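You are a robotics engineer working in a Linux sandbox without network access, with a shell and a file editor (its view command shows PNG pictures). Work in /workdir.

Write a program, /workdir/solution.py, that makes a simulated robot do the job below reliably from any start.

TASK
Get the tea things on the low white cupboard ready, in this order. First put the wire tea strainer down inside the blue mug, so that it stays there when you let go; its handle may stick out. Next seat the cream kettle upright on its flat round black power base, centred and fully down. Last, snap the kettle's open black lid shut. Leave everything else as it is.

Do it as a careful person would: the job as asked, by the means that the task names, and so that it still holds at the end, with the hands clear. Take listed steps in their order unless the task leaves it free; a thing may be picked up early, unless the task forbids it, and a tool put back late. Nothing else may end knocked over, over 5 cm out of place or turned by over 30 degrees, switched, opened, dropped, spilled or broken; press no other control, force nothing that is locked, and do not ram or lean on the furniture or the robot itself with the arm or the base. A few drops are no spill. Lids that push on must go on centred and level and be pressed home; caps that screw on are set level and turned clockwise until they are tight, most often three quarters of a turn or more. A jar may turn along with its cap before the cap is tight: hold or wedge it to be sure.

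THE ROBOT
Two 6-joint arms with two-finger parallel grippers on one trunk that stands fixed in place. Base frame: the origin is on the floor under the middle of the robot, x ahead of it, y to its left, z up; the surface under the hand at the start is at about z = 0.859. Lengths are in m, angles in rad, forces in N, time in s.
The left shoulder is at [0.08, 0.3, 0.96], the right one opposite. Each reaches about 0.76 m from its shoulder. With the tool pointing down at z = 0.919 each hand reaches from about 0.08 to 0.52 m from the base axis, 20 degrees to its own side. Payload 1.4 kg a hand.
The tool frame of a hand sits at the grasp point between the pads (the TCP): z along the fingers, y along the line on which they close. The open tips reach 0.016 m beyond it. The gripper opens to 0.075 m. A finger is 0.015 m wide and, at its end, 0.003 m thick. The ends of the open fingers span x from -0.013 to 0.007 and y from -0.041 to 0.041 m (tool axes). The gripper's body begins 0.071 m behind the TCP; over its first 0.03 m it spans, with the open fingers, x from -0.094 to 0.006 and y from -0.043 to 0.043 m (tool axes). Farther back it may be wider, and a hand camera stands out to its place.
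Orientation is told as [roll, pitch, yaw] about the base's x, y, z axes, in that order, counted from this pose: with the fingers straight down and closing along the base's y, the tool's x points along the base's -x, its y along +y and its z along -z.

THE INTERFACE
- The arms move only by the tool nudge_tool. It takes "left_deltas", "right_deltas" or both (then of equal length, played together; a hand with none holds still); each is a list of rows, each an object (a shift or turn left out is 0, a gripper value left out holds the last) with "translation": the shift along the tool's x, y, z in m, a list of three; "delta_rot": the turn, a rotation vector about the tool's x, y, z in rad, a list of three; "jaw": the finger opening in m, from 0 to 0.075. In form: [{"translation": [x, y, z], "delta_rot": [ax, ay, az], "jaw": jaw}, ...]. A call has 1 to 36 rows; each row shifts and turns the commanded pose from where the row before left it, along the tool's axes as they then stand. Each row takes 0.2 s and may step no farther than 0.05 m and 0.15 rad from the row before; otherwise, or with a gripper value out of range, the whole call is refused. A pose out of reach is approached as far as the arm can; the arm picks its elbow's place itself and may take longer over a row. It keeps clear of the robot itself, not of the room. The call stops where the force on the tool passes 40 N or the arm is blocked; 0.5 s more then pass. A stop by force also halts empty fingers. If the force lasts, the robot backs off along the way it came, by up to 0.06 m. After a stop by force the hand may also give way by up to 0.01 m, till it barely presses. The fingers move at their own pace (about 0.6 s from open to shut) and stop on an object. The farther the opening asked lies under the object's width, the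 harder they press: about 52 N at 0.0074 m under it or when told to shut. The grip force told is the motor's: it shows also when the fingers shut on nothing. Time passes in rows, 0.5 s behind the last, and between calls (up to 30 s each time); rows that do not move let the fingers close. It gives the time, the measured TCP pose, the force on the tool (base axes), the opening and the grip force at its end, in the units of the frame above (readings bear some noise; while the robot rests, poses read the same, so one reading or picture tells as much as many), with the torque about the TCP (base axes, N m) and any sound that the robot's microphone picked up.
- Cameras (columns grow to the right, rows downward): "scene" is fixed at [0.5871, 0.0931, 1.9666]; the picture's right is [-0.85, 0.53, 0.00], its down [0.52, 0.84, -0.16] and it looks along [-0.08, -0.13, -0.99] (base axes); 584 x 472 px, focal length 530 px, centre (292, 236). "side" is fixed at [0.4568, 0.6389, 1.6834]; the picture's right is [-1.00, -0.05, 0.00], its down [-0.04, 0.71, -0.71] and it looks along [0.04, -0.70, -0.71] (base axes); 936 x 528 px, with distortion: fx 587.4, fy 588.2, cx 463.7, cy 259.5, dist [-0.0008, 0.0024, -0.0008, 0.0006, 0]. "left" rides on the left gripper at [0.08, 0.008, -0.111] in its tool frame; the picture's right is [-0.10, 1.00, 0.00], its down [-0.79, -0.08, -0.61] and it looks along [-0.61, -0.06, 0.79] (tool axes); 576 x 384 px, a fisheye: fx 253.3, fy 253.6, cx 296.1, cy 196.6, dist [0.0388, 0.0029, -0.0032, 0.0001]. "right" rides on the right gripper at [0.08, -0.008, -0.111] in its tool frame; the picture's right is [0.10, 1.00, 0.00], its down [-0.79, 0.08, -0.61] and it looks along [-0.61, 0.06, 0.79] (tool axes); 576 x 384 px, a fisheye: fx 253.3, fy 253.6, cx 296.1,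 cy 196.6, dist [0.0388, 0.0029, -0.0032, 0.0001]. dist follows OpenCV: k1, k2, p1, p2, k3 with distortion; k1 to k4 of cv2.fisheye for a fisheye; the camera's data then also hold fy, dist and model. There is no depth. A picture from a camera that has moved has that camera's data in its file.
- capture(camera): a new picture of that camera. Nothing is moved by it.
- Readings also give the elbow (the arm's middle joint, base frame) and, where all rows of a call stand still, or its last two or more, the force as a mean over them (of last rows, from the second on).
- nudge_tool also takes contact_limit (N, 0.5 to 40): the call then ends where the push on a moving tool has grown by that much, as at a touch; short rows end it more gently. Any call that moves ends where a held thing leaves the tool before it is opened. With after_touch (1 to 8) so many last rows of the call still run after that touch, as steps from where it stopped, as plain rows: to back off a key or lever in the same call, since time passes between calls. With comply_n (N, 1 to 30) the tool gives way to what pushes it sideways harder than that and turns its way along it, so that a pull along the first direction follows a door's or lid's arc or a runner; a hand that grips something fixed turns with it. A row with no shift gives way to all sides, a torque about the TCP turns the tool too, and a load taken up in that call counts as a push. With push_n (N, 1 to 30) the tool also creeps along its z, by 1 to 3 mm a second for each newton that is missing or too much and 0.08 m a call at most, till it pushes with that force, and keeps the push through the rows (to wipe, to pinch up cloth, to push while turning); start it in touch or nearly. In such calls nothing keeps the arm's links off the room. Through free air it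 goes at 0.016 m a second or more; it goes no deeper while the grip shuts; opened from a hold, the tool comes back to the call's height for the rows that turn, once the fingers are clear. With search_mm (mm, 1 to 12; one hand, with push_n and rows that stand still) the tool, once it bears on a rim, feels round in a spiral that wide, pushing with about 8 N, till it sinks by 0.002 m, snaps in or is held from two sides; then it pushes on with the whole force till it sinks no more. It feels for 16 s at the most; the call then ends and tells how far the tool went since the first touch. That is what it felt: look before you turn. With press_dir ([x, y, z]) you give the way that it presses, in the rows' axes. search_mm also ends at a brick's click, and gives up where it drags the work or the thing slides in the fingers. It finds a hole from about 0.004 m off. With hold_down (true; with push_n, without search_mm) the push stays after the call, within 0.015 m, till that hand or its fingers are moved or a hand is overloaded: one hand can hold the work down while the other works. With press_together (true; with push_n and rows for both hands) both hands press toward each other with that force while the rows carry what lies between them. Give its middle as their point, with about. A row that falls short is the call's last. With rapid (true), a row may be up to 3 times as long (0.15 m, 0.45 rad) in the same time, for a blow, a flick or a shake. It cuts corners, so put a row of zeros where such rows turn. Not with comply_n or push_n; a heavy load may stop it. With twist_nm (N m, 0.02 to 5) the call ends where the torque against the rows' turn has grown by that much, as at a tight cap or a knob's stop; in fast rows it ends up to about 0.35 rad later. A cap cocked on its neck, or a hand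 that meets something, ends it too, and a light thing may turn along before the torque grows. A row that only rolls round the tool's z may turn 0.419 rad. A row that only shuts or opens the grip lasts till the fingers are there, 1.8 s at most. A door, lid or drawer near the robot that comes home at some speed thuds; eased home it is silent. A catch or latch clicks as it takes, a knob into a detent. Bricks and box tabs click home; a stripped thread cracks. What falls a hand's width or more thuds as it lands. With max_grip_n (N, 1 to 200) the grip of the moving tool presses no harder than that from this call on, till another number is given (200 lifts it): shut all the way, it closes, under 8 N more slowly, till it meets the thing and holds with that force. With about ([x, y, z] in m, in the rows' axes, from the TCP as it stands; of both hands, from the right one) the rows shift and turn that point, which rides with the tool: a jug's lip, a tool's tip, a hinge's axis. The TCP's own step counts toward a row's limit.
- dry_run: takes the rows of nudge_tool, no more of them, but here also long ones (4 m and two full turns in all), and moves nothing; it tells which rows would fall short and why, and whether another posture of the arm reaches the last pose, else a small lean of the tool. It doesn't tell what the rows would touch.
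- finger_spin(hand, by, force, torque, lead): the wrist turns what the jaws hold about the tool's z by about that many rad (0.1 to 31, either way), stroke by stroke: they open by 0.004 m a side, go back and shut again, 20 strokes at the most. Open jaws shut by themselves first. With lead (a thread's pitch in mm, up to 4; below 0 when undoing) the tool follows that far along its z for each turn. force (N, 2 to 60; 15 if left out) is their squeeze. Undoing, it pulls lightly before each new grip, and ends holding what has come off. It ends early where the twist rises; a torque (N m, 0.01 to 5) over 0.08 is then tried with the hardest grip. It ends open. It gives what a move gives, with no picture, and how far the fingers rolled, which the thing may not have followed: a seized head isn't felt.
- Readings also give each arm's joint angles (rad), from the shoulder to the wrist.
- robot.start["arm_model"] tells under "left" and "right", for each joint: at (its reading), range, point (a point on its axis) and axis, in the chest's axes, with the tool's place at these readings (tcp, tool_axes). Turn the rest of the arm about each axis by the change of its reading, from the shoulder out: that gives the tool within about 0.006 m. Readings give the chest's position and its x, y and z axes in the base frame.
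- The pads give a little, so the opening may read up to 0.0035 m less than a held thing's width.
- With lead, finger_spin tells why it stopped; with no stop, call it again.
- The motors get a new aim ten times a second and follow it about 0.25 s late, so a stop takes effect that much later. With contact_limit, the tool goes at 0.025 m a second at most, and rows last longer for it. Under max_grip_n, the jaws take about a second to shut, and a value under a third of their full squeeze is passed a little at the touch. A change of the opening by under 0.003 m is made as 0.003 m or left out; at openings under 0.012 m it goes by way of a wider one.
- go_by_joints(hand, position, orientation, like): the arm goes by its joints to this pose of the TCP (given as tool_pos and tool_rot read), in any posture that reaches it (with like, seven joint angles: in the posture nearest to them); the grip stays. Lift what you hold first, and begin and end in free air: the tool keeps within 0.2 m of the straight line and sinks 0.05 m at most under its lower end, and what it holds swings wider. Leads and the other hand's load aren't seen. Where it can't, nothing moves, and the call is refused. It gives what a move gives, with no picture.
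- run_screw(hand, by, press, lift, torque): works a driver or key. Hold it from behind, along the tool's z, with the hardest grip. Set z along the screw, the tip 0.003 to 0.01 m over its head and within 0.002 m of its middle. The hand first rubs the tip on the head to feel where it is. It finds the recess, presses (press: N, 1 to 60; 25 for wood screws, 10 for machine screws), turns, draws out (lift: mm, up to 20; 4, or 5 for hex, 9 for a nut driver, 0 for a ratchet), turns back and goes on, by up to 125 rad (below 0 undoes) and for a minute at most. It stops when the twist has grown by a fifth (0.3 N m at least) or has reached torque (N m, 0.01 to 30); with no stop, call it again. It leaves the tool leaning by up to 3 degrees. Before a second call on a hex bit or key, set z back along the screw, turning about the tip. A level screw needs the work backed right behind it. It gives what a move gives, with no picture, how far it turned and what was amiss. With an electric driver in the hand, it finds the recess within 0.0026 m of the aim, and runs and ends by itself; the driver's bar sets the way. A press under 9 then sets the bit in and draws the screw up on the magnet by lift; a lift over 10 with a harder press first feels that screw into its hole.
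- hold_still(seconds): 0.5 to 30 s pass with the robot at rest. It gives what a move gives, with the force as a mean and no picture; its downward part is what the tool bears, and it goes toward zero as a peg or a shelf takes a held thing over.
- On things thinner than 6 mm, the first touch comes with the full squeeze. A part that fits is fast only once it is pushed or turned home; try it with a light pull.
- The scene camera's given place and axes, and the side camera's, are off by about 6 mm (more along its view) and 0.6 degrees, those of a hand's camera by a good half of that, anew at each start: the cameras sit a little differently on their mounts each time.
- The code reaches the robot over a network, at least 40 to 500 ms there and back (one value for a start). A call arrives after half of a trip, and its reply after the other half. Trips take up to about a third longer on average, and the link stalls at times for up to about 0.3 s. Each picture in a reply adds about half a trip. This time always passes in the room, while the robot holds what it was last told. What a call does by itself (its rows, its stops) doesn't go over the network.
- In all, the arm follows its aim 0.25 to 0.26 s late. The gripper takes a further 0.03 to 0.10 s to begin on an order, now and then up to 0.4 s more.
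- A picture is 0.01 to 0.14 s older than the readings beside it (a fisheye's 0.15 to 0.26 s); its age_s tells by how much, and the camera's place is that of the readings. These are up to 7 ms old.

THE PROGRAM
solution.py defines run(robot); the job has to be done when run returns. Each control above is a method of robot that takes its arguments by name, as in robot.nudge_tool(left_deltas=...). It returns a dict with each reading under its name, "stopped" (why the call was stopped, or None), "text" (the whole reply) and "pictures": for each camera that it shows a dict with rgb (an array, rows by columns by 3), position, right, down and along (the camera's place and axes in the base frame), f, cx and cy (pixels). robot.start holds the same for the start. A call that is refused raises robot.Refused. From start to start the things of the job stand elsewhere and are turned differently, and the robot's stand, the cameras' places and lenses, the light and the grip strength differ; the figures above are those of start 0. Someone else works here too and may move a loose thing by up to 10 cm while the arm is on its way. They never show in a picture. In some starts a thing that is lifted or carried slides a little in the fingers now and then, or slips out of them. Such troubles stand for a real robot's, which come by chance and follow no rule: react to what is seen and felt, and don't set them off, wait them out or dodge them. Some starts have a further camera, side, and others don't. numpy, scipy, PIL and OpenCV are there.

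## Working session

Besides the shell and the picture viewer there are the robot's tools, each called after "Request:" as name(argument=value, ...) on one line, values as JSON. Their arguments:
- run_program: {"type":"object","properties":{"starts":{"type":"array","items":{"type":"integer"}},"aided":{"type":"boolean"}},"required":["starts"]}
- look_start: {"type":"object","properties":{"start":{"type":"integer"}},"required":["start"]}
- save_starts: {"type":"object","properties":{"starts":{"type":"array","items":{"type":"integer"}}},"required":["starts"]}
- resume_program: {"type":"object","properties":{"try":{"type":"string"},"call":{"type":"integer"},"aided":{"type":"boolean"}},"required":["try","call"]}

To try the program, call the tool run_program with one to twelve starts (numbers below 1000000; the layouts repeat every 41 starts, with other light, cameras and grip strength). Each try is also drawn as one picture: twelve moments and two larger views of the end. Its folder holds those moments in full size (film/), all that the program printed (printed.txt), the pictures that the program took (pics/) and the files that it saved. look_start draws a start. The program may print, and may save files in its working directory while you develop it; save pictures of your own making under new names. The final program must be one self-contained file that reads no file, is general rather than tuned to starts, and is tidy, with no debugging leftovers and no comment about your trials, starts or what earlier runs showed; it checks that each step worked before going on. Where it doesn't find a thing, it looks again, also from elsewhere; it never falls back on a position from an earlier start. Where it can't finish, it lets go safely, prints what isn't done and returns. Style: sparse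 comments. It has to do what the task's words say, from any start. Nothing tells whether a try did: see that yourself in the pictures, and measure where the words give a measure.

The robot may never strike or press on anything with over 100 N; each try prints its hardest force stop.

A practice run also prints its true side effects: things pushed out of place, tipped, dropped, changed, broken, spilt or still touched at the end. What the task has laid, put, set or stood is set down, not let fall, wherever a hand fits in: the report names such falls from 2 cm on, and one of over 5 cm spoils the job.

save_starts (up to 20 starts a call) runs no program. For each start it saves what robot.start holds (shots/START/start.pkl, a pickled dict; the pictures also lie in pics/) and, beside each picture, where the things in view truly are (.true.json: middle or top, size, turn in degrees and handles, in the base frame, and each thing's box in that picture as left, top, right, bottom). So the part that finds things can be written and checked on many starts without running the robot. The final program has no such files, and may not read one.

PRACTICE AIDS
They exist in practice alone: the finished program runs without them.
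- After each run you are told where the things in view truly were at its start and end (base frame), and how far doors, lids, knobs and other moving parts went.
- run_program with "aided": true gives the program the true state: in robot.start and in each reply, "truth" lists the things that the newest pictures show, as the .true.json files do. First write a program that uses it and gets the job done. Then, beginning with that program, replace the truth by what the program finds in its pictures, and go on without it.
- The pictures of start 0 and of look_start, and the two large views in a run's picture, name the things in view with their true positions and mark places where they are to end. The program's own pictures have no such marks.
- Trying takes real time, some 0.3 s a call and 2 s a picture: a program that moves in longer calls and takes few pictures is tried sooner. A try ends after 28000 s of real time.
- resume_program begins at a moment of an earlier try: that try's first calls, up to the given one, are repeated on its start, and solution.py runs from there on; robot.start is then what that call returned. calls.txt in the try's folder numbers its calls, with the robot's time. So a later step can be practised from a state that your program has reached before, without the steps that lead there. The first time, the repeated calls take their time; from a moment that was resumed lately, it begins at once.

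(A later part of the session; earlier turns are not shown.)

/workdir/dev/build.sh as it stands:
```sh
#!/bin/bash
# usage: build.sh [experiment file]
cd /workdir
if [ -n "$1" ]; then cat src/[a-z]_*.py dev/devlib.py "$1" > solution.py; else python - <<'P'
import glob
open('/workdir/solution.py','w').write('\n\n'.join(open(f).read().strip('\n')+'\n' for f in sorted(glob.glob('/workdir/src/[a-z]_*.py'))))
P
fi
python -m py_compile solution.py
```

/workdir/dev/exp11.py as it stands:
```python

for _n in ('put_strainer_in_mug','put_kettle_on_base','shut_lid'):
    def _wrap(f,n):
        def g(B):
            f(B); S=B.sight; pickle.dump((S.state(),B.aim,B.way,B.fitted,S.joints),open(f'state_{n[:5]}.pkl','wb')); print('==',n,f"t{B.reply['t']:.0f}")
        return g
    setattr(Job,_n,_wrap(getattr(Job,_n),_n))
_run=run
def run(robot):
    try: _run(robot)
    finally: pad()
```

```bash
cd /workdir; cp solution.py keep/solution_063.py; ls runs/063_start40 runs/063_start40/pics | head -20; ls runs/063_start40/pics | wc -l; ls runs/063_start40/film
```

```text
runs/063_start40:
calls.txt
film
film.png
pics
printed.txt
solution.py

runs/063_start40/pics:
000_left.json
000_left.png
000_right.json
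000_right.png
000_scene.json
000_scene.png
000_side.json
000_side.png
001_scene.json
001_scene.png
008_scene.json
678
00_0s.png
01_574s.png
02_749s.png
03_902s.png
04_948s.png
05_1031s.png
06_1066s.png
07_1127s.png
08_1147s.png
09_1180s.png
10_1204s.png
11_1235s.png
```

View /workdir/runs/063_start40/film.png

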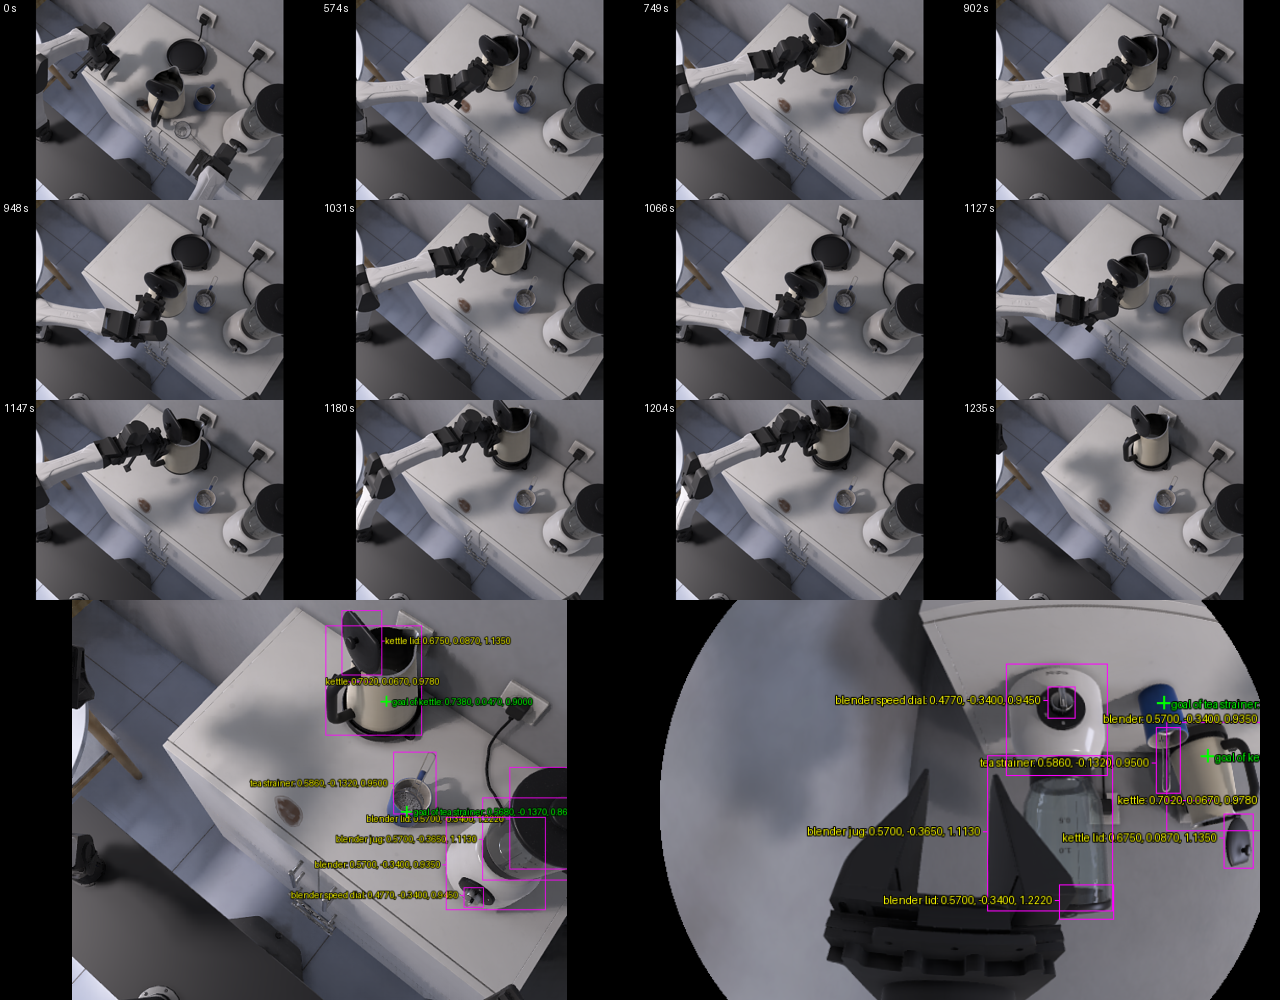

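```bash
cd /workdir; ls runs/063_start40/pics | grep png | sed 's/.png//' | paste -sd' ' | cut -c1-1500; python - <<'P'
import cv2,json,numpy as np,glob
d='runs/063_start40/pics/'
def crop(f,p,r,s):
    im=cv2.imread(d+f+'.png'); j=json.load(open(d+f+'.json'))
    A=np.array([j['right'],j['down'],j['along']]); q=A@(np.array(p)-j['position'])
    if j.get('model')=='fisheye':
        rr=np.hypot(q[0],q[1]); a=np.arctan2(rr,q[2]); uv=np.array([j['cx'],j['cy']])+j['f']*a*q[:2]/rr
    else: uv=np.array([j['cx'],j['cy']])+j['f']*q[:2]/q[2]
    c=cv2.getRectSubPix(im,(2*r,2*r),tuple(map(float,uv))); c=cv2.resize(c,(s,s),interpolation=cv2.INTER_CUBIC)
    c=(255*(c/255.)**0.55).astype('u1')
    return c[::-1,::-1] if j.get('model')=='fisheye' else c
cv2.imwrite('/tmp/m1.png',np.hstack([crop('000_scene',(0.73,0.05,0.88),80,600),crop('000_side',(0.73,0.05,0.88),95,600)]))
P
```

```text
000_left 000_right 000_scene 000_side 001_scene 008_scene 012_right 013_scene 016_scene 020_right 024_right 035_right 039_right 043_right 063_right 066_scene 070_left 076_left 083_left 084_scene 089_left 093_left 096_left 097_scene 100_left 101_scene 104_left 105_scene 108_left 109_scene 112_left 113_scene 116_left 119_left 120_scene 123_left 124_scene 127_left 128_scene 131_left 132_scene 143_left 144_scene 145_scene 148_left 151_scene 154_left 159_left 164_left 165_scene 170_left 173_left 176_left 177_scene 180_left 181_scene 184_left 185_scene 188_left 189_scene 192_left 193_scene 196_left 197_scene 200_left 201_scene 204_left 205_scene 209_left 210_scene 213_left 214_scene 217_left 218_scene 221_left 222_scene 225_left 228_left 229_scene 232_left 233_scene 236_left 237_scene 240_left 241_scene 244_left 245_scene 248_left 249_scene 252_left 253_scene 256_left 257_scene 269_left 270_scene 273_left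 278_left 284_left 285_scene 290_left 293_left 296_left 299_left 300_scene 303_left 304_scene 307_left 308_scene 311_left 312_scene 315_left 316_scene 319_left 322_left 323_scene 326_left 327_scene 330_left 331_scene 334_left 335_scene 338_left 339_scene 351_left 352_scene 353_scene 356_left 360_left 366_left 367_scene 372_left 375_left 378_left 381_left 382_scene 385_left 386_scene 389_left 390_scene 393_left 394_scene 397_left 398_scene 401_left 402_scene 405_left 406_scene 409_left 410_scene 414_left 415_scene 418_left 419_scene 422_left 423_scene 426_left 427_scene 430_left 433
```

View /tmp/m1.png

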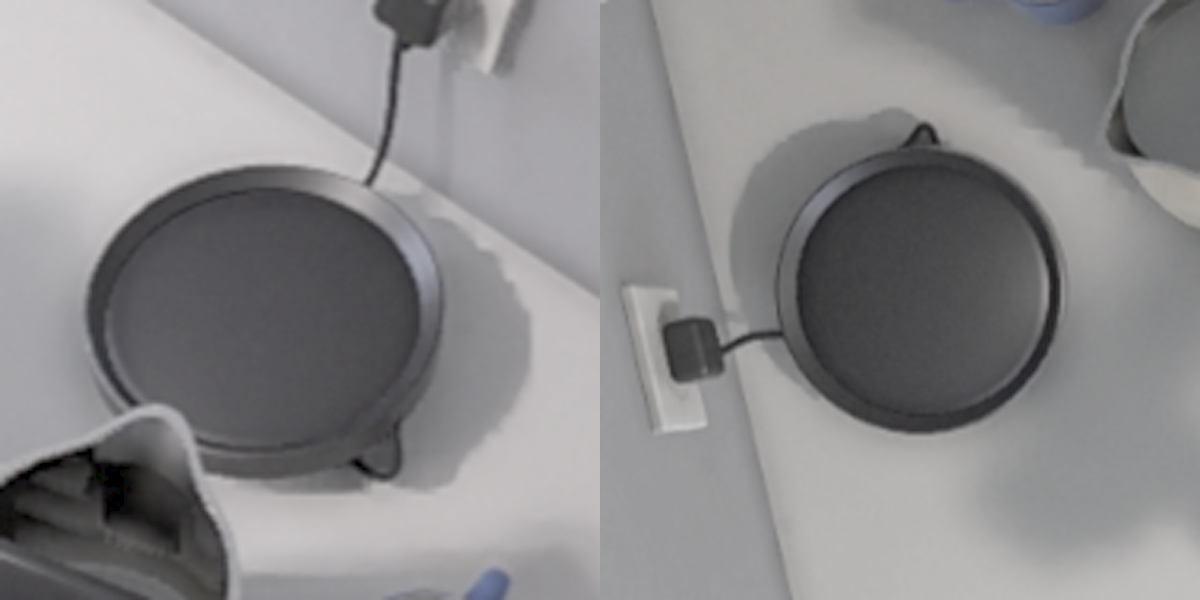

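```bash
cd /workdir; cat > dev/crop.py <<'P'
import cv2,json,numpy as np,glob,sys
def crop(f,p,r,s,gamma=0.5):
    im=cv2.imread(f+'.png'); j=json.load(open(f+'.json'))
    A=np.array([j['right'],j['down'],j['along']]); q=A@(np.array(p)-j['position'])
    if j.get('model')=='fisheye':
        rr=np.hypot(q[0],q[1]); a=np.arctan2(rr,q[2]); uv=np.array([j['cx'],j['cy']])+j['f']*a*q[:2]/rr
    else: uv=np.array([j['cx'],j['cy']])+j['f']*q[:2]/q[2]
    R=int(r*j['f']/np.linalg.norm(q))
    c=cv2.getRectSubPix(im,(2*R,2*R),tuple(map(float,uv))); c=cv2.resize(c,(s,s),interpolation=cv2.INTER_CUBIC)
    c=(255*(c/255.)**gamma).astype('u1')
    c=c[::-1,::-1].copy() if j.get('model')=='fisheye' else c
    cv2.putText(c,f.split('/')[-3][-9:]+' '+f.split('/')[-1],(4,16),0,0.5,(0,255,255),1); return c
def grid(L,n,f='/tmp/m1.png'):
    L=L+[0*L[0]]*(-len(L)%n); cv2.imwrite(f,np.vstack([np.hstack(L[i:i+n]) for i in range(0,len(L),n)]))
P
ls runs/063_start46/pics | grep png | sed 's/.png//' | paste -sd' ' | cut -c1-900; ls -d runs/*_start{5,23,32,38,24,12,30} runs/*_start{210,228,237,243} 2>/dev/null | paste -sd' '; ls shots | paste -sd' '
```

```text
000_left 000_right 000_scene 000_side 001_scene 008_scene 012_right 018_right 031_scene 032_scene 036_right 040_right 045_right 052_right 061_scene 062_scene 067_right 071_scene 076_right 079_right 086_right 093_right 098_right 102_right 114_right 117_scene 122_left 127_left 133_left 134_scene 139_left 142_left 145_left 149_left 150_scene 153_left 154_scene 157_left 158_scene 161_left 162_scene 165_left 166_scene 169_left 170_scene 173_left 174_scene 178_left 179_scene 182_left 183_scene 189_left 190_scene 198_left 199_scene 202_left 206_left 210_left 223_left 226_scene 227_scene
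runs/019_start5 runs/020_start12 runs/021_start12 runs/023_start24 runs/024_start24 runs/024_start30 runs/029_start23 runs/029_start32 runs/029_start38 runs/029_start5 runs/033_start32 runs/036_start38 runs/037_start23 runs/037_start24 runs/037_start30 runs/037_start32 runs/037_start38 runs/037_start5 runs/038_start24 runs/038_start30 runs/040_start23 runs/040_start24 runs/040_start30 runs/040_start32 runs/040_start38 runs/040_start5 runs/041_start24 runs/041_start30
0 1 10 11 12 13 14 15 16 17 18 19 2 20 21 22 23 24 25 26 27 28 29 3 30 31 32 33 34 35 36 37 38 39 4 5 6 7 8 866 883 884 885 891 892 893 899 9 907 925 933 934 940
```

```bash
cd /workdir; python - <<'P'
import sys; sys.path.insert(0,'dev')
from crop import *
L=[]
d='runs/063_start46/pics/'
for f in ['000_scene','000_side','067_right','122_left','157_left','161_left']: L.append(crop(d+f,(0.735,0.205,0.88),0.15,420))
for s in (23,32,38):
    j=json.load(open(f'shots/{s}/pics/000_scene.true.json'))
    T=j if isinstance(j,list) else j.get('things',j)
    b=[t for t in T if t['name']=='kettle base' and 'centre' in t][0]; print(s,b['centre'],b.get('yaw'),[t for t in T if 'cord' in t['name']])
    L.append(crop(f'shots/{s}/pics/000_scene',np.add(b['centre'],[0.015,0,0]),0.15,420))
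grid(L,3)
P
```

```text
23 [0.675, 0.131, 0.871] 84.0 [{'name': 'kettle base cord', 'centre': [0.72, 0.134, 0.91], 'corners': [[0.816, 0.066, 0.969], [0.621, 0.174, 0.885], [0.589, 0.142, 0.868], [0.817, 0.06, 0.99]], 'top_z': 0.99, 'box': [407, 370, 434, 472]}]
32 [0.767, 0.109, 0.872] 91.0 [{'name': 'blender cord', 'centre': [0.812, -0.29, 0.889], 'corners': [[0.869, -0.247, 0.926], [0.869, -0.246, 0.904], [0.718, -0.39, 0.88], [0.718, -0.39, 0.88]], 'top_z': 0.99, 'box': [23, 94, 128, 179]}, {'name': 'kettle base cord', 'centre': [0.783, 0.08, 0.906], 'corners': [[0.866, 0.025, 0.942], [0.667, 0.132, 0.866], [0.668, 0.125, 0.863], [0.867, 0.01, 0.99]], 'top_z': 0.99, 'box': [22, 308, 176, 384]}]
38 [0.727, 0.262, 0.871] 80.0 [{'name': 'kettle base cord', 'centre': [0.754, 0.21, 0.914], 'corners': [[0.817, 0.126, 0.95], [0.647, 0.282, 0.868], [0.642, 0.277, 0.868], [0.817, 0.11, 0.99]], 'top_z': 0.99, 'box': [104, 320, 216, 399]}]
```

View /tmp/m1.png

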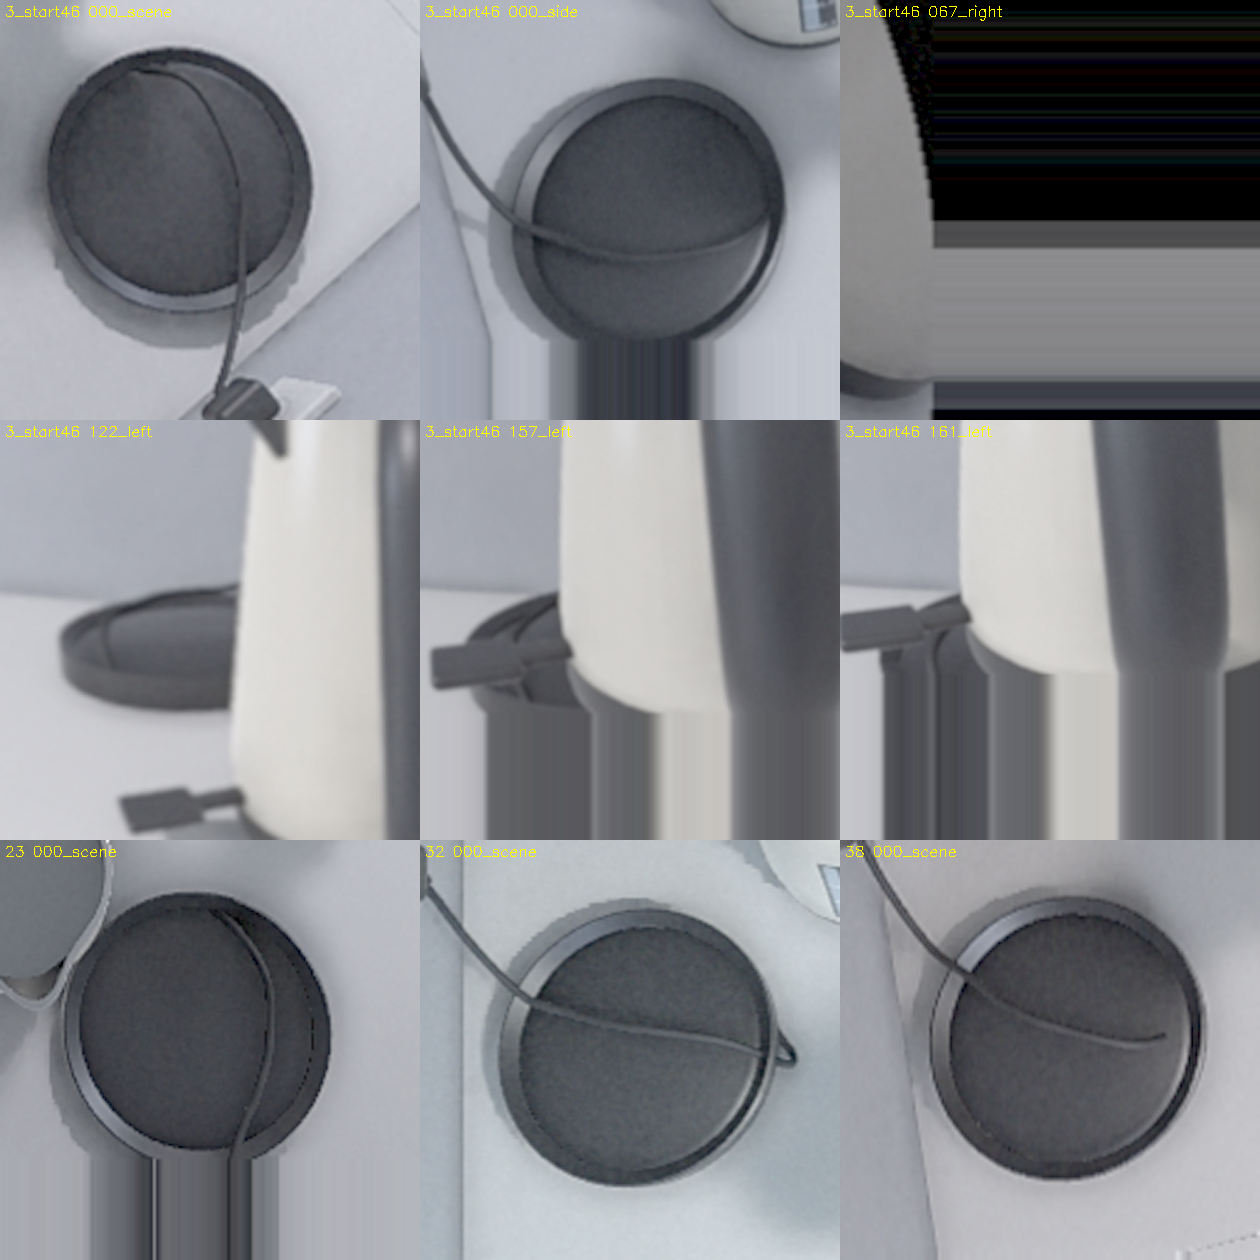

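```bash
cd /workdir; dev/build.sh dev/exp11.py; cat dev/load.py | head -70; cat dev/vs.py
```

```text
import sys,time; sys.path[:0]=['/workdir/dev']
from common import *
for _f in sorted(glob.glob('/workdir/src/[a-y]_*.py')): exec(compile(open(_f).read(),_f,'exec'))
def draw(sight,camera,pic,k=1.5,names=None):
    im=cv2.resize((255*(pic.data['rgb']/255.)**0.7).astype('u1'),None,fx=k,fy=k,interpolation=cv2.INTER_CUBIC); poses=sight.now(camera,pic)
    for n in names or THINGS:
        if n not in poses: continue
        t=sight.in_view(pic,poses,n)[0]
        if len(t)<2: continue
        uv,nn=pic.project(np.linalg.inv(poses['camera'])@poses[n],t); d,q=pic.nearest_edges(uv,nn,t[:,9],2)
        for u,dd,qq in zip(uv,d,q): cv2.circle(im,tuple(np.round((u+0.5)*k-0.5).astype(int)),1,(0,255,0) if qq>0.3 and abs(dd)<1.3 else (255,0,0),-1)
    return im[::-1,::-1].copy() if pic.fisheye else im
def sheet(ims,nc,out='/tmp/m1.png'):
    H=max(i.shape[0] for i in ims);W=max(i.shape[1] for i in ims); M=np.zeros((-(-len(ims)//nc)*H,nc*W,3),'u1')
    for k,i in enumerate(ims): M[k//nc*H:k//nc*H+i.shape[0],k%nc*W:k%nc*W+i.shape[1]]=i
    cv2.imwrite(out,M[...,::-1])
def true_pose(tr,n):
    T=standing(*tr[n]); return T@pose([0.045,0,0],np.eye(3))@LYING if n=='strainer' else T
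def replay(run,k):
    camera,data,pre=pickle.load(open(sorted(glob.glob(f'/workdir/runs/{run}*'),key=len)[0]+f'/p{k:02d}.pkl','rb'))
    S=Sight(); S.restore(pre[0]); S.holder,S.joints,S.jaw,S.lid=pre[1:5]; p=Picture(data); S.prepare(camera,p); S.doubted=pre[5]
    return S,camera,p
def rectify(S,camera,p,T,xs,ys,px=0.00025):
    X,Y=np.meshgrid(np.arange(*xs,px),np.arange(*ys,px)); P=np.stack([X,Y,0*X],-1).reshape(-1,3)
    uv=p.pixels(place(np.linalg.inv(S.now(camera,p)['camera'])@T,P)).reshape(X.shape+(2,)).astype('f4')
    return cv2.remap((255*(p.data['rgb']/255.)**0.7).astype('u1'),uv,None,cv2.INTER_CUBIC)
class Fake:
    def __init__(s,st): s.start=st
def rejob(run,k,cls=None):
    S,c,p=replay(run,k); S.update(c,p,[n for n in THINGS if n not in S.doubted]); B=(cls or Job)(Fake(load_start(0))); B.sight=S; B.doubted=set(); B.last[c]=p
    for n,h in S.holder.items(): B.load[h]=balls_in_tool(S.value[n],STRAINER_BALLS if n=='strainer' else KETTLE_BALLS)
    return B
def parts(B,hand,q,jaw,load=None):
    c,r=robot_balls(hand,q,jaw,load); allp=("kettle","kettle handle","kettle lid","mug","base","strainer","blender"); o={}
    g=B.room.distance(c,allp+('table',))-r; o['room']=(round(g.min(),3),int(g.argmin())); o['table']=round((c[:,2]-r-TABLE).min(),3)
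    for n in allp:
        T=B.room.things.get(n.split()[0])
        if T is not None:
            g=from_part(n,(c-T[:3,3])@T[:3,:3])-r
            if g.min()<0.03: o[n]=(round(g.min(),3),int(g.argmin()))
    return {k:(tuple(map(float,v)) if type(v)==tuple else float(v)) for k,v in o.items()}
import sys,glob,cv2,numpy as np
d=sorted(glob.glob('/workdir/runs/'+sys.argv[1]+'*'),key=len)[0]; fs=sorted(glob.glob(d+'/v*.jpg'),key=lambda f:int(f.split('/v')[-1][:-4]))
if len(sys.argv)>2: fs=[f'{d}/v{int(k):02d}.jpg' for k in sys.argv[2:]]
ims=[cv2.imread(f) for f in fs]; ims=[cv2.resize(i,(int(i.shape[1]*384/i.shape[0]),384),interpolation=cv2.INTER_AREA) if i.shape[0]!=384 else i for i in ims]
nc=3 if len(ims)>4 else 2; H=384;W=max(i.shape[1] for i in ims); M=np.zeros((-(-len(ims)//nc)*H,nc*W,3),'u1')
for k,i in enumerate(ims): M[k//nc*H:k//nc*H+i.shape[0],k%nc*W:k%nc*W+i.shape[1]]=i
cv2.imwrite('/tmp/m1.png',M)
```

Request:
run_program(starts=[40,24], aided=true)

```text
start 40: the program ran to its end; ended at 567 s after 360 calls; force stops 0; side effects: none; picture: runs/064_start40/film.png
truly, at the start (base frame, m): tea strainer middle [0.422, -0.183, 0.884], turned 89.0 degrees; mug top [0.575, -0.131, 0.867], turned 3.0 degrees; kettle middle [0.455, -0.015, 0.958], turned -165.0 degrees; kettle base top [0.707, 0.051, 0.891], turned 175.0 degrees; kettle lid middle [0.434, -0.021, 1.116], turned to 81.9 degrees (shut 0.0, open 82.0); blender speed dial middle [0.477, -0.34, 0.945], turned to 0.0 degrees (shut 0.0, open 120.0); right cupboard door middle [0.367, -0.294, 0.67], turned to 0.0 degrees (shut 0.0, open 108.0); kettle switch middle [0.406, 0.072, 0.882], turned to 0.0 degrees (shut 0.0, open 14.0); left cupboard door middle [0.367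, 0.154, 0.67], turned to 0.0 degrees (shut 0.0, open 108.0); blender middle [0.57, -0.34, 0.935], turned -90.0 degrees; mug middle [0.593, -0.13, 0.907], turned 3.0 degrees; blender jug middle [0.57, -0.365, 1.113], turned -90.0 degrees; kettle base middle [0.707, 0.05, 0.886], turned 175.0 degrees; blender lid middle [0.57, -0.34, 1.222], turned -90.0 degrees
truly, at the end (base frame, m): tea strainer middle [0.595, -0.125, 0.952], turned -159.0 degrees; mug top [0.579, -0.131, 0.867], turned 4.0 degrees; kettle middle [0.706, 0.073, 0.978], turned 161.0 degrees; kettle base top [0.739, 0.05, 0.883], turned 177.0 degrees; kettle lid middle [0.729, 0.072, 1.08], turned to -0.0 degrees (shut 0.0, open 82.0); blender speed dial middle [0.477, -0.34, 0.945], turned to 0.0 degrees (shut 0.0, open 120.0); blender jug middle [0.57, -0.365, 1.113], turned -90.0 degrees; blender lid middle [0.57, -0.34, 1.222], turned -90.0 degrees; blender middle [0.57, -0.34, 0.935], turned -90.0 degrees
truly, parts that move: kettle lid turns from 0 (shut) to 82 (open) degrees: 81.9 at the start, -0 to 81.9 on the way, -0 at the end; blender speed dial turns from 0 (shut) to 120 (open) degrees: 0 at the start, 0 to 0 on the way, 0 at the end; right cupboard door turns from 0 (shut) to 108 (open) degrees: 0 at the start, 0 to 0 on the way, 0 at the end; kettle switch turns from 0 (shut) to 14 (open) degrees: 0 at the start, 0 to 0 on the way, -0 at the end; left cupboard door turns from 0 (shut) to 108 (open) degrees: 0 at the start, 0 to 0 on the way, 0 at the end
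                                                                                                                                                                                                                                                                                                                                                                                                                                                                                                                                                                                                                                                                                                                                                                                                                                                                                                                                                                                                                                                                                                                                                                                                                                                                                                                                                                                                                                                                                                                                                                                                                                                                                                                                                                                                                                                                                                                                                                                                                                                                                                                                                                                                                                                                                                                                                                                                                                                                                                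                                                                                                  .

start 24: the program ran to its end; ended at 328 s after 187 calls; force stops 0; side effects: none; picture: runs/064_start24/film.png
truly, at the start (base frame, m): tea strainer middle [0.431, -0.247, 0.884], turned -85.0 degrees; mug top [0.587, -0.232, 0.867], turned 86.0 degrees; kettle middle [0.471, -0.067, 0.958], turned 162.0 degrees; kettle base top [0.653, -0.004, 0.881], turned 127.0 degrees; kettle lid middle [0.45, -0.061, 1.116], turned to 81.8 degrees (shut 0.0, open 82.0); blender speed dial middle [0.477, -0.39, 0.945], turned to 0.0 degrees (shut 0.0, open 120.0); right cupboard door middle [0.367, -0.344, 0.67], turned to 0.0 degrees (shut 0.0, open 108.0); kettle switch middle [0.479, 0.032, 0.882], turned to 0.0 degrees (shut 0.0, open 14.0); blender middle [0.57, -0.39, 0.935], turned -90.0 degrees; left cupboard door middle [0.367, 0.104, 0.67], turned to 0.0 degrees (shut 0.0, open 108.0); mug middle [0.588, -0.214, 0.907], turned 86.0 degrees; blender drive middle [0.57, -0.39, 1.006], turned to 0.0 degrees (shut 0.0, open 180.0); blender jug middle [0.57, -0.415, 1.113], turned -90.0 degrees; kettle base middle [0.653, -0.005, 0.876], turned 127.0 degrees; blender lid middle [0.57, -0.39, 1.222], turned -90.0 degrees
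truly, at the end (base frame, m): tea strainer middle [0.607, -0.227, 0.951], turned -164.0 degrees; mug top [0.587, -0.233, 0.867], turned 85.0 degrees; kettle middle [0.667, 0.032, 0.98], turned 158.0 degrees; kettle base top [0.695, 0.003, 0.886], turned 159.0 degrees; kettle lid middle [0.691, 0.033, 1.082], turned to -0.0 degrees (shut 0.0, open 82.0); blender speed dial middle [0.477, -0.39, 0.945], turned to 0.0 degrees (shut 0.0, open 120.0); blender jug middle [0.57, -0.415, 1.113], turned -90.0 degrees; blender lid middle [0.57, -0.39, 1.222], turned -90.0 degrees; blender drive middle [0.57, -0.39, 1.006], turned to 0.0 degrees (shut 0.0, open 180.0); blender middle [0.57, -0.39, 0.935], turned -90.0 degrees; mug middle [0.588, -0.215, 0.907], turned 85.0 degrees
truly, parts that move: kettle lid turns from 0 (shut) to 82 (open) degrees: 81.8 at the start, -0 to 82 on the way, -0 at the end; blender speed dial turns from 0 (shut) to 120 (open) degrees: 0 at the start, 0 to 0 on the way, 0 at the end; right cupboard door turns from 0 (shut) to 108 (open) degrees: 0 at the start, 0 to 0 on the way, 0 at the end; kettle switch turns from 0 (shut) to 14 (open) degrees: 0 at the start, 0 to 0 on the way, -0 at the end; left cupboard door turns from 0 (shut) to 108 (open) degrees: 0 at the start, 0 to 0 on the way, 0 at the end; blender drive turns from 0 (shut) to 180 (open) degrees: 0 at the start, 0 to 0 on the way, 0 at the end
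                                                                                                                                                                                                                                                                                                                                                                                                                                                                                                                                                                                                                                                                                                                                                                                                                                                                                                                                                                                                                                                                                                                                                                                                                                                                                                                                                                                                                                                                                                                                                                                                                                                                                                                                                                                                                                                                                                                                                                                                                                                                                                                                                                                                                                                                                                                                                                                                                                                                                                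                                                                                                  .
```

```bash
cd /workdir; for s in 40 24; do echo == $s; sed -n '/== put_strainer/,$p' runs/064_start$s/printed.txt | grep -v '^ *\.\?$' | cut -c1-110 | grep -v " s carry" | awk '{printf "%s | ", $0} END{print ""}' | sed 's/  */ /g'; done
```

```text
== 40
== put_strainer_in_mug t128 | Done: strainer in the mug. | 16 t136 l take_handle | 17 t142 l take_handle | 18 t151 l take_handle | 19 t151 s bring_to_base ke82/5 ba60/9 j19.9 in[ 62 2 137] z-0 W0.0 | 20 t159 l lift_kettle ke89/5 j19.9 in[ 64 3 136] z15 W9.0 | 21 t163 l carry ke87/5 j19.9 in[ 64 2 136] z28 W9.5 | 22 t166 l carry ke94/5 j19.9 in[ 64 2 135] z44 W9.3 | 24 t172 l carry ke94/5 j19.9 in[ 63 3 136] z40 W8.8 | 26 t177 l carry ke95/5 j19.9 in[ 63 3 136] z40 W8.9 | 28 t182 l carry ke92/5 j19.9 in[ 63 3 136] z40 W9.4 | 30 t187 l carry ke96/5 ba36/1 j19.9 in[ 63 3 136] z36 W9.9 | 32 t192 l carry ke94/5 j19.9 in[ 64 3 135] z38 W10.4 | 33 t196 l carry ke96/5 j19.9 in[ 64 3 136] z49 W9.9 | 35 t201 l carry ke93/5 j19.9 in[ 64 2 136] z43 W9.4 | 37 t207 l carry ke96/5 j19.9 in[ 64 2 135] z43 W9.3 | 39 t212 l carry ke96/5 j19.9 in[ 64 2 135] z44 W9.8 | 41 t227 l set_kettle_dow | 42 t227 s set_kettle_dow | Trying again: the base has moved. | 43 t239 l size_up_base | 44 t249 s size_up_base | 45 t258 l take_handle | 46 t265 l take_handle | 47 t274 l take_handle | 48 t274 s bring_to_base ke85/5 j19.9 in[ 63 1 136] z1 W0.0 | 49 t282 l lift_kettle ke94/5 j19.9 in[ 64 1 135] z16 W9.0 | 50 t286 l carry ke95/5 j19.9 in[ 64 1 135] z66 W9.5 | 51 t289 l carry ke94/5 j19.9 in[ 64 1 135] z74 W9.2 | 53 t295 l carry ke91/5 j19.9 in[ 64 1 135] z73 W9.0 | 55 t300 l carry ke94/5 j19.9 in[ 64 1 135] z75 W9.2 | 57 t306 l carry ke92/5 j19.9 in[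 64 1 135] z75 W9.3 | 59 t311 l carry ke94/5 j19.9 in[ 64 1 135] z71 W9.0 | 61 t316 l carry ke94/5 j19.9 in[ 64 1 135] z75 W9.5 | 63 t322 l carry ke92/5 ba72/1 j19.9 in[ 64 1 134] z76 W9.6 | 65 t327 l carry ke93/5 ba63/2 j19.9 in[ 64 0 135] z32 W9.1 seat 5.7 1.5 9.8 | 67 t334 l lower_on_base ke93/5 j19.9 in[ 64 1 135] z30 W9.6 seat 9.1 6.6 2.2 | 68 t334 s lower_on_base ke79/6 j19.9 in[ 64 1 134] z29 W9.6 seat 10.4 5.5 2.7 | 69 t339 l lower_on_base ke92/5 j19.9 in[ 64 1 134] z31 W10.1 seat 9.1 7.4 2.3 | 70 t339 s lower_on_base ke78/6 j19.9 in[ 64 1 134] z29 W10.1 seat 10.3 6.2 2.7 | 71 t344 l lower_on_base ke93/5 j19.9 in[ 64 0 134] z32 W10.6 seat 9.1 8.7 2.2 | 72 t344 s lower_on_base ke77/6 j19.9 in[ 65 0 134] z31 W10.6 seat 10.2 8.1 2.6 | 73 t349 l lower_on_base ke93/5 j19.9 in[ 64 1 134] z37 W11.1 seat 8.4 13.9 1.7 | 74 t349 s lower_on_base ke78/6 j19.9 in[ 64 1 134] z36 W11.1 seat 9.6 13.1 2.1 | 75 t354 l carry ke86/5 j19.9 in[ 64 0 133] z62 W10.6 seat 18.8 40.1 5.9 | 76 t358 l carry ke86/5 j19.9 in[ 64 0 133] z57 W10.1 | 78 t363 l carry ke93/5 j19.9 in[ 64 1 134] z93 W9.6 | 80 t368 l carry ke95/5 j19.9 in[ 64 1 134] z65 W10.1 | 82 t373 l carry ke94/5 j19.9 in[ 64 1 134] z85 W9.7 | 84 t378 l carry ke93/5 j19.9 in[ 64 1 134] z70 W10.2 | 86 t384 l carry ke94/5 j19.9 in[ 64 1 134] z76 W10.0 | 88 t389 l carry ke95/5 j19.9 in[ 64 1 135] z85 W10.1 | 90 t394 l carry ke93/5 j19.9 in[ 65 1 135] z72 W10.4 | 92 t410 l set_kettle_dow | 93 t410 s set_kettle_dow | Trying again: the kettle can't be centred over the base. | 94 t416 l take_handle | 95 t422 l take_handle | 96 t430 l take_handle | 97 t430 s bring_to_base ke80/5 j19.9 in[ 62 2 136] z2 W0.0 | 98 t438 l lift_kettle ke94/5 j19.9 in[ 68 1 132] z9 W9.0 | 99 t441 l lift_kettle ke95/5 j19.9 in[ 68 1 132] z19 W10.0 | 100 t445 l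 carry ke95/4 j19.9 in[ 68 1 132] z77 W10.3 | 101 t449 l carry ke93/4 j19.9 in[ 68 2 132] z68 W9.8 | 103 t454 l carry ke95/4 j19.9 in[ 68 2 132] z79 W9.8 | 105 t460 l carry ke90/5 j19.9 in[ 68 2 132] z76 W9.5 | 107 t465 l carry ke94/4 j19.9 in[ 68 1 132] z75 W9.8 | 109 t470 l carry ke90/5 j19.9 in[ 68 1 131] z80 W9.9 | 111 t476 l carry ke92/4 j19.9 in[ 68 1 132] z77 W10.0 | 113 t481 l carry ke95/4 j19.9 in[ 68 1 132] z81 W9.9 | 115 t487 l carry ke95/5 ba60/1 j19.9 in[ 68 1 132] z70 W10.4 seat 3.6 44.5 7.0 | 117 t494 l lower_on_base ke91/5 ba100/1 j19.9 in[ 68 1 132] z64 W10.6 seat 5.7 38.0 1.2 | 118 t494 s lower_on_base ke81/6 ba85/5 j19.9 in[ 68 1 132] z64 W10.6 seat 6.2 37.5 0.6 | 119 t499 l lower_on_base ke88/5 ba100/1 j19.9 in[ 68 1 132] z58 W10.5 seat 0.9 32.2 0.4 | 120 t499 s lower_on_base ke83/6 ba83/5 j19.9 in[ 69 1 132] z58 W10.5 seat 1.7 32.1 0.1 | 121 t507 l lower_on_base ke96/5 ba96/1 j19.9 in[ 68 1 132] z24 W6.8 seat 4.5 -1.3 0.2 | 122 t507 s lower_on_base ke85/6 ba80/5 j19.9 in[ 68 1 132] z24 W6.8 seat 5.5 -1.1 0.3 | 123 t520 l set_kettle_dow ba99/2 seat 6.3 0.5 2.0 | 124 t520 s set_kettle_dow ba81/6 seat 5.0 -0.2 1.6 | The base's cord is in the way, so the kettle may not sit level and fully down. | == put_kettle_on_base t520 | Done: kettle on its base. | 125 t527 l tip_lid seat 5.1 -0.4 1.6 | 126 t535 l tip_lid seat 5.4 -0.5 1.7 | 127 t540 l press_lid seat 5.2 -0.5 1.7 | !! heard: click | latch at 14 reach 0.072 | 128 t560 l press_lid ke45/1 seat 5.6 -0.5 1.7 | == shut_lid t560 | Done: lid shut. | 129 t566 s check_result ba81/6 seat 5.3 -0.5 1.7 | Done: last check. | 
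== 24
== put_strainer_in_mug t91 | Done: strainer in the mug. | 12 t100 l take_handle ba97/5 | 13 t104 l take_handle ba97/5 | 14 t114 l take_handle ba62/5 | 15 t114 s bring_to_base ke73/7 DOUBT base j19.8 in[ 65 -1 135] z-1 W0.0 | 16 t128 l set_kettle_dow DOUBT base | 17 t128 s set_kettle_dow DOUBT base | Trying again: the base has moved. | 18 t128 s find DOUBT base | 19 t128 s find DOUBT base | 20 t139 s find DOUBT base | 21 t139 s find DOUBT base | 22 t145 r find DOUBT base | 23 t145 r find DOUBT base | 24 t153 l find DOUBT base | 25 t153 l find ba62/7 | 26 t164 l size_up_base | 27 t175 s size_up_base | 28 t185 l take_handle | 29 t190 l take_handle ba83/6 | 30 t199 l take_handle ba73/5 | 31 t199 s bring_to_base ke81/7 j20.1 in[ 65 -1 135] z1 W0.0 | 32 t207 l lift_kettle ke94/5 ba73/5 j20.1 in[ 64 -2 135] z4 W9.0 | 33 t211 l lift_kettle ke94/5 ba80/5 j20.1 in[ 65 -2 135] z17 W10.0 | 34 t215 l carry ke99/4 ba100/3 j20.1 in[ 71 -1 133] z72 W9.8 | 35 t218 l carry ke96/4 ba100/3 j20.1 in[ 72 -1 132] z69 W10.3 | 37 t224 l carry ke92/4 ba86/1 j20.1 in[ 72 -1 132] z78 W10.4 | 39 t230 l carry ke93/4 j20.1 in[ 72 -1 133] z73 W10.5 | 41 t235 l carry ke94/4 j20.1 in[ 72 -1 133] z80 W10.4 | 43 t240 l carry ke91/4 j20.1 in[ 72 -1 134] z79 W10.1 | 45 t246 l carry ke93/4 j20.1 in[ 72 -1 134] z79 W10.3 | 47 t251 l carry ke92/5 ba75/1 j20.1 in[ 72 -1 134] z79 W10.1 seat 9.2 44.7 12.2 | 49 t257 l lower_on_base ke95/5 j20.1 in[ 72 -1 134] z54 W10.3 seat 2.9 30.4 0.5 | 50 t257 s lower_on_base ke90/4 j20.1 in[ 72 -1 133] z53 W10.3 seat 2.1 29.8 0.3 | 51 t266 l lower_on_base ke97/5 j20.1 in[ 72 -2 134] z29 W6.7 seat 2.7 5.5 0.7 | 52 t266 s lower_on_base ke86/5 j20.1 in[ 72 -2 134] z29 W6.7 seat 2.5 5.1 0.5 | 53 t279 l set_kettle_dow ba97/2 seat 10.5 -5.2 8.2 | 54 t279 s set_kettle_dow ba91/5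 seat 4.1 -9.3 8.7 | The base's cord is in the way, so the kettle may not sit level and fully down. | == put_kettle_on_base t279 | Done: kettle on its base. | 55 t286 l tip_lid seat 4.1 -9.4 8.7 | 56 t294 l tip_lid seat 4.1 -9.5 8.7 | 57 t300 l press_lid seat 4.0 -9.5 8.7 | !! heard: click | latch at 17 reach 0.083 | 58 t322 l press_lid seat 4.0 -9.5 8.7 | == shut_lid t322 | Done: lid shut. | 59 t327 s check_result ba100/5 seat 2.8 -9.4 8.7 | Done: last check. | 
```

```bash
cd /workdir; ls runs/041_start30/pics | grep scene.png | paste -sd' ' | cut -c1-300; python - <<'P'
import sys; sys.path.insert(0,'dev')
from crop import *
L=[]
for s in (30,12,24):
    j=json.load(open(f'shots/{s}/pics/000_scene.true.json'))
    T=j if isinstance(j,list) else j.get('things',j)
    b=[t for t in T if t['name']=='kettle base' and 'centre' in t][0]; print(s,{k:v for k,v in b.items() if k!='box'},[t['corners'] for t in T if 'base cord' in t['name']],[t['centre'] for t in T if t['name']=='kettle'])
    L.append(crop(f'shots/{s}/pics/000_scene',np.add(b['centre'],[0.015,0,0]),0.18,400))
    if s==30: b30=b
fs=sorted(glob.glob('runs/041_start30/pics/*scene.png'))
for f in (fs[1],fs[2],fs[3]): L.append(crop(f[:-4],np.add(b30['centre'],[0.015,0,0]),0.18,400))
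grid(L,3)
P
```

```text
000_scene.png 001_scene.png 008_scene.png 024_scene.png 035_scene.png 036_scene.png 044_scene.png 063_scene.png 080_scene.png 084_scene.png 088_scene.png 092_scene.png 096_scene.png 100_scene.png 104_scene.png 109_scene.png 113_scene.png 120_scene.png 130_scene.png
30 {'name': 'kettle base', 'centre': [0.707, 0.12, 0.876], 'size': [0.179, 0.179, 0.023], 'yaw': 119.0, 'tilt': 3, 'foot_top_z': [0.858, 0.894]} [[[0.858, 0.089, 0.916], [0.867, 0.112, 0.983], [0.631, 0.077, 0.874], [0.631, 0.077, 0.874]]] [[0.524, 0.046, 0.958]]
12 {'name': 'kettle base', 'centre': [0.767, 0.226, 0.871], 'size': [0.179, 0.179, 0.023], 'yaw': -75.0, 'tilt': 180, 'foot_top_z': [0.86, 0.883]} [[[0.867, 0.11, 0.99], [0.682, 0.204, 0.875], [0.673, 0.176, 0.893], [0.83, 0.081, 0.897]]] [[0.569, 0.07, 0.958]]
24 {'name': 'kettle base', 'centre': [0.653, -0.005, 0.876], 'size': [0.179, 0.179, 0.023], 'yaw': 127.0, 'tilt': 3, 'foot_top_z': [0.858, 0.894]} [] [[0.471, -0.067, 0.958]]
```

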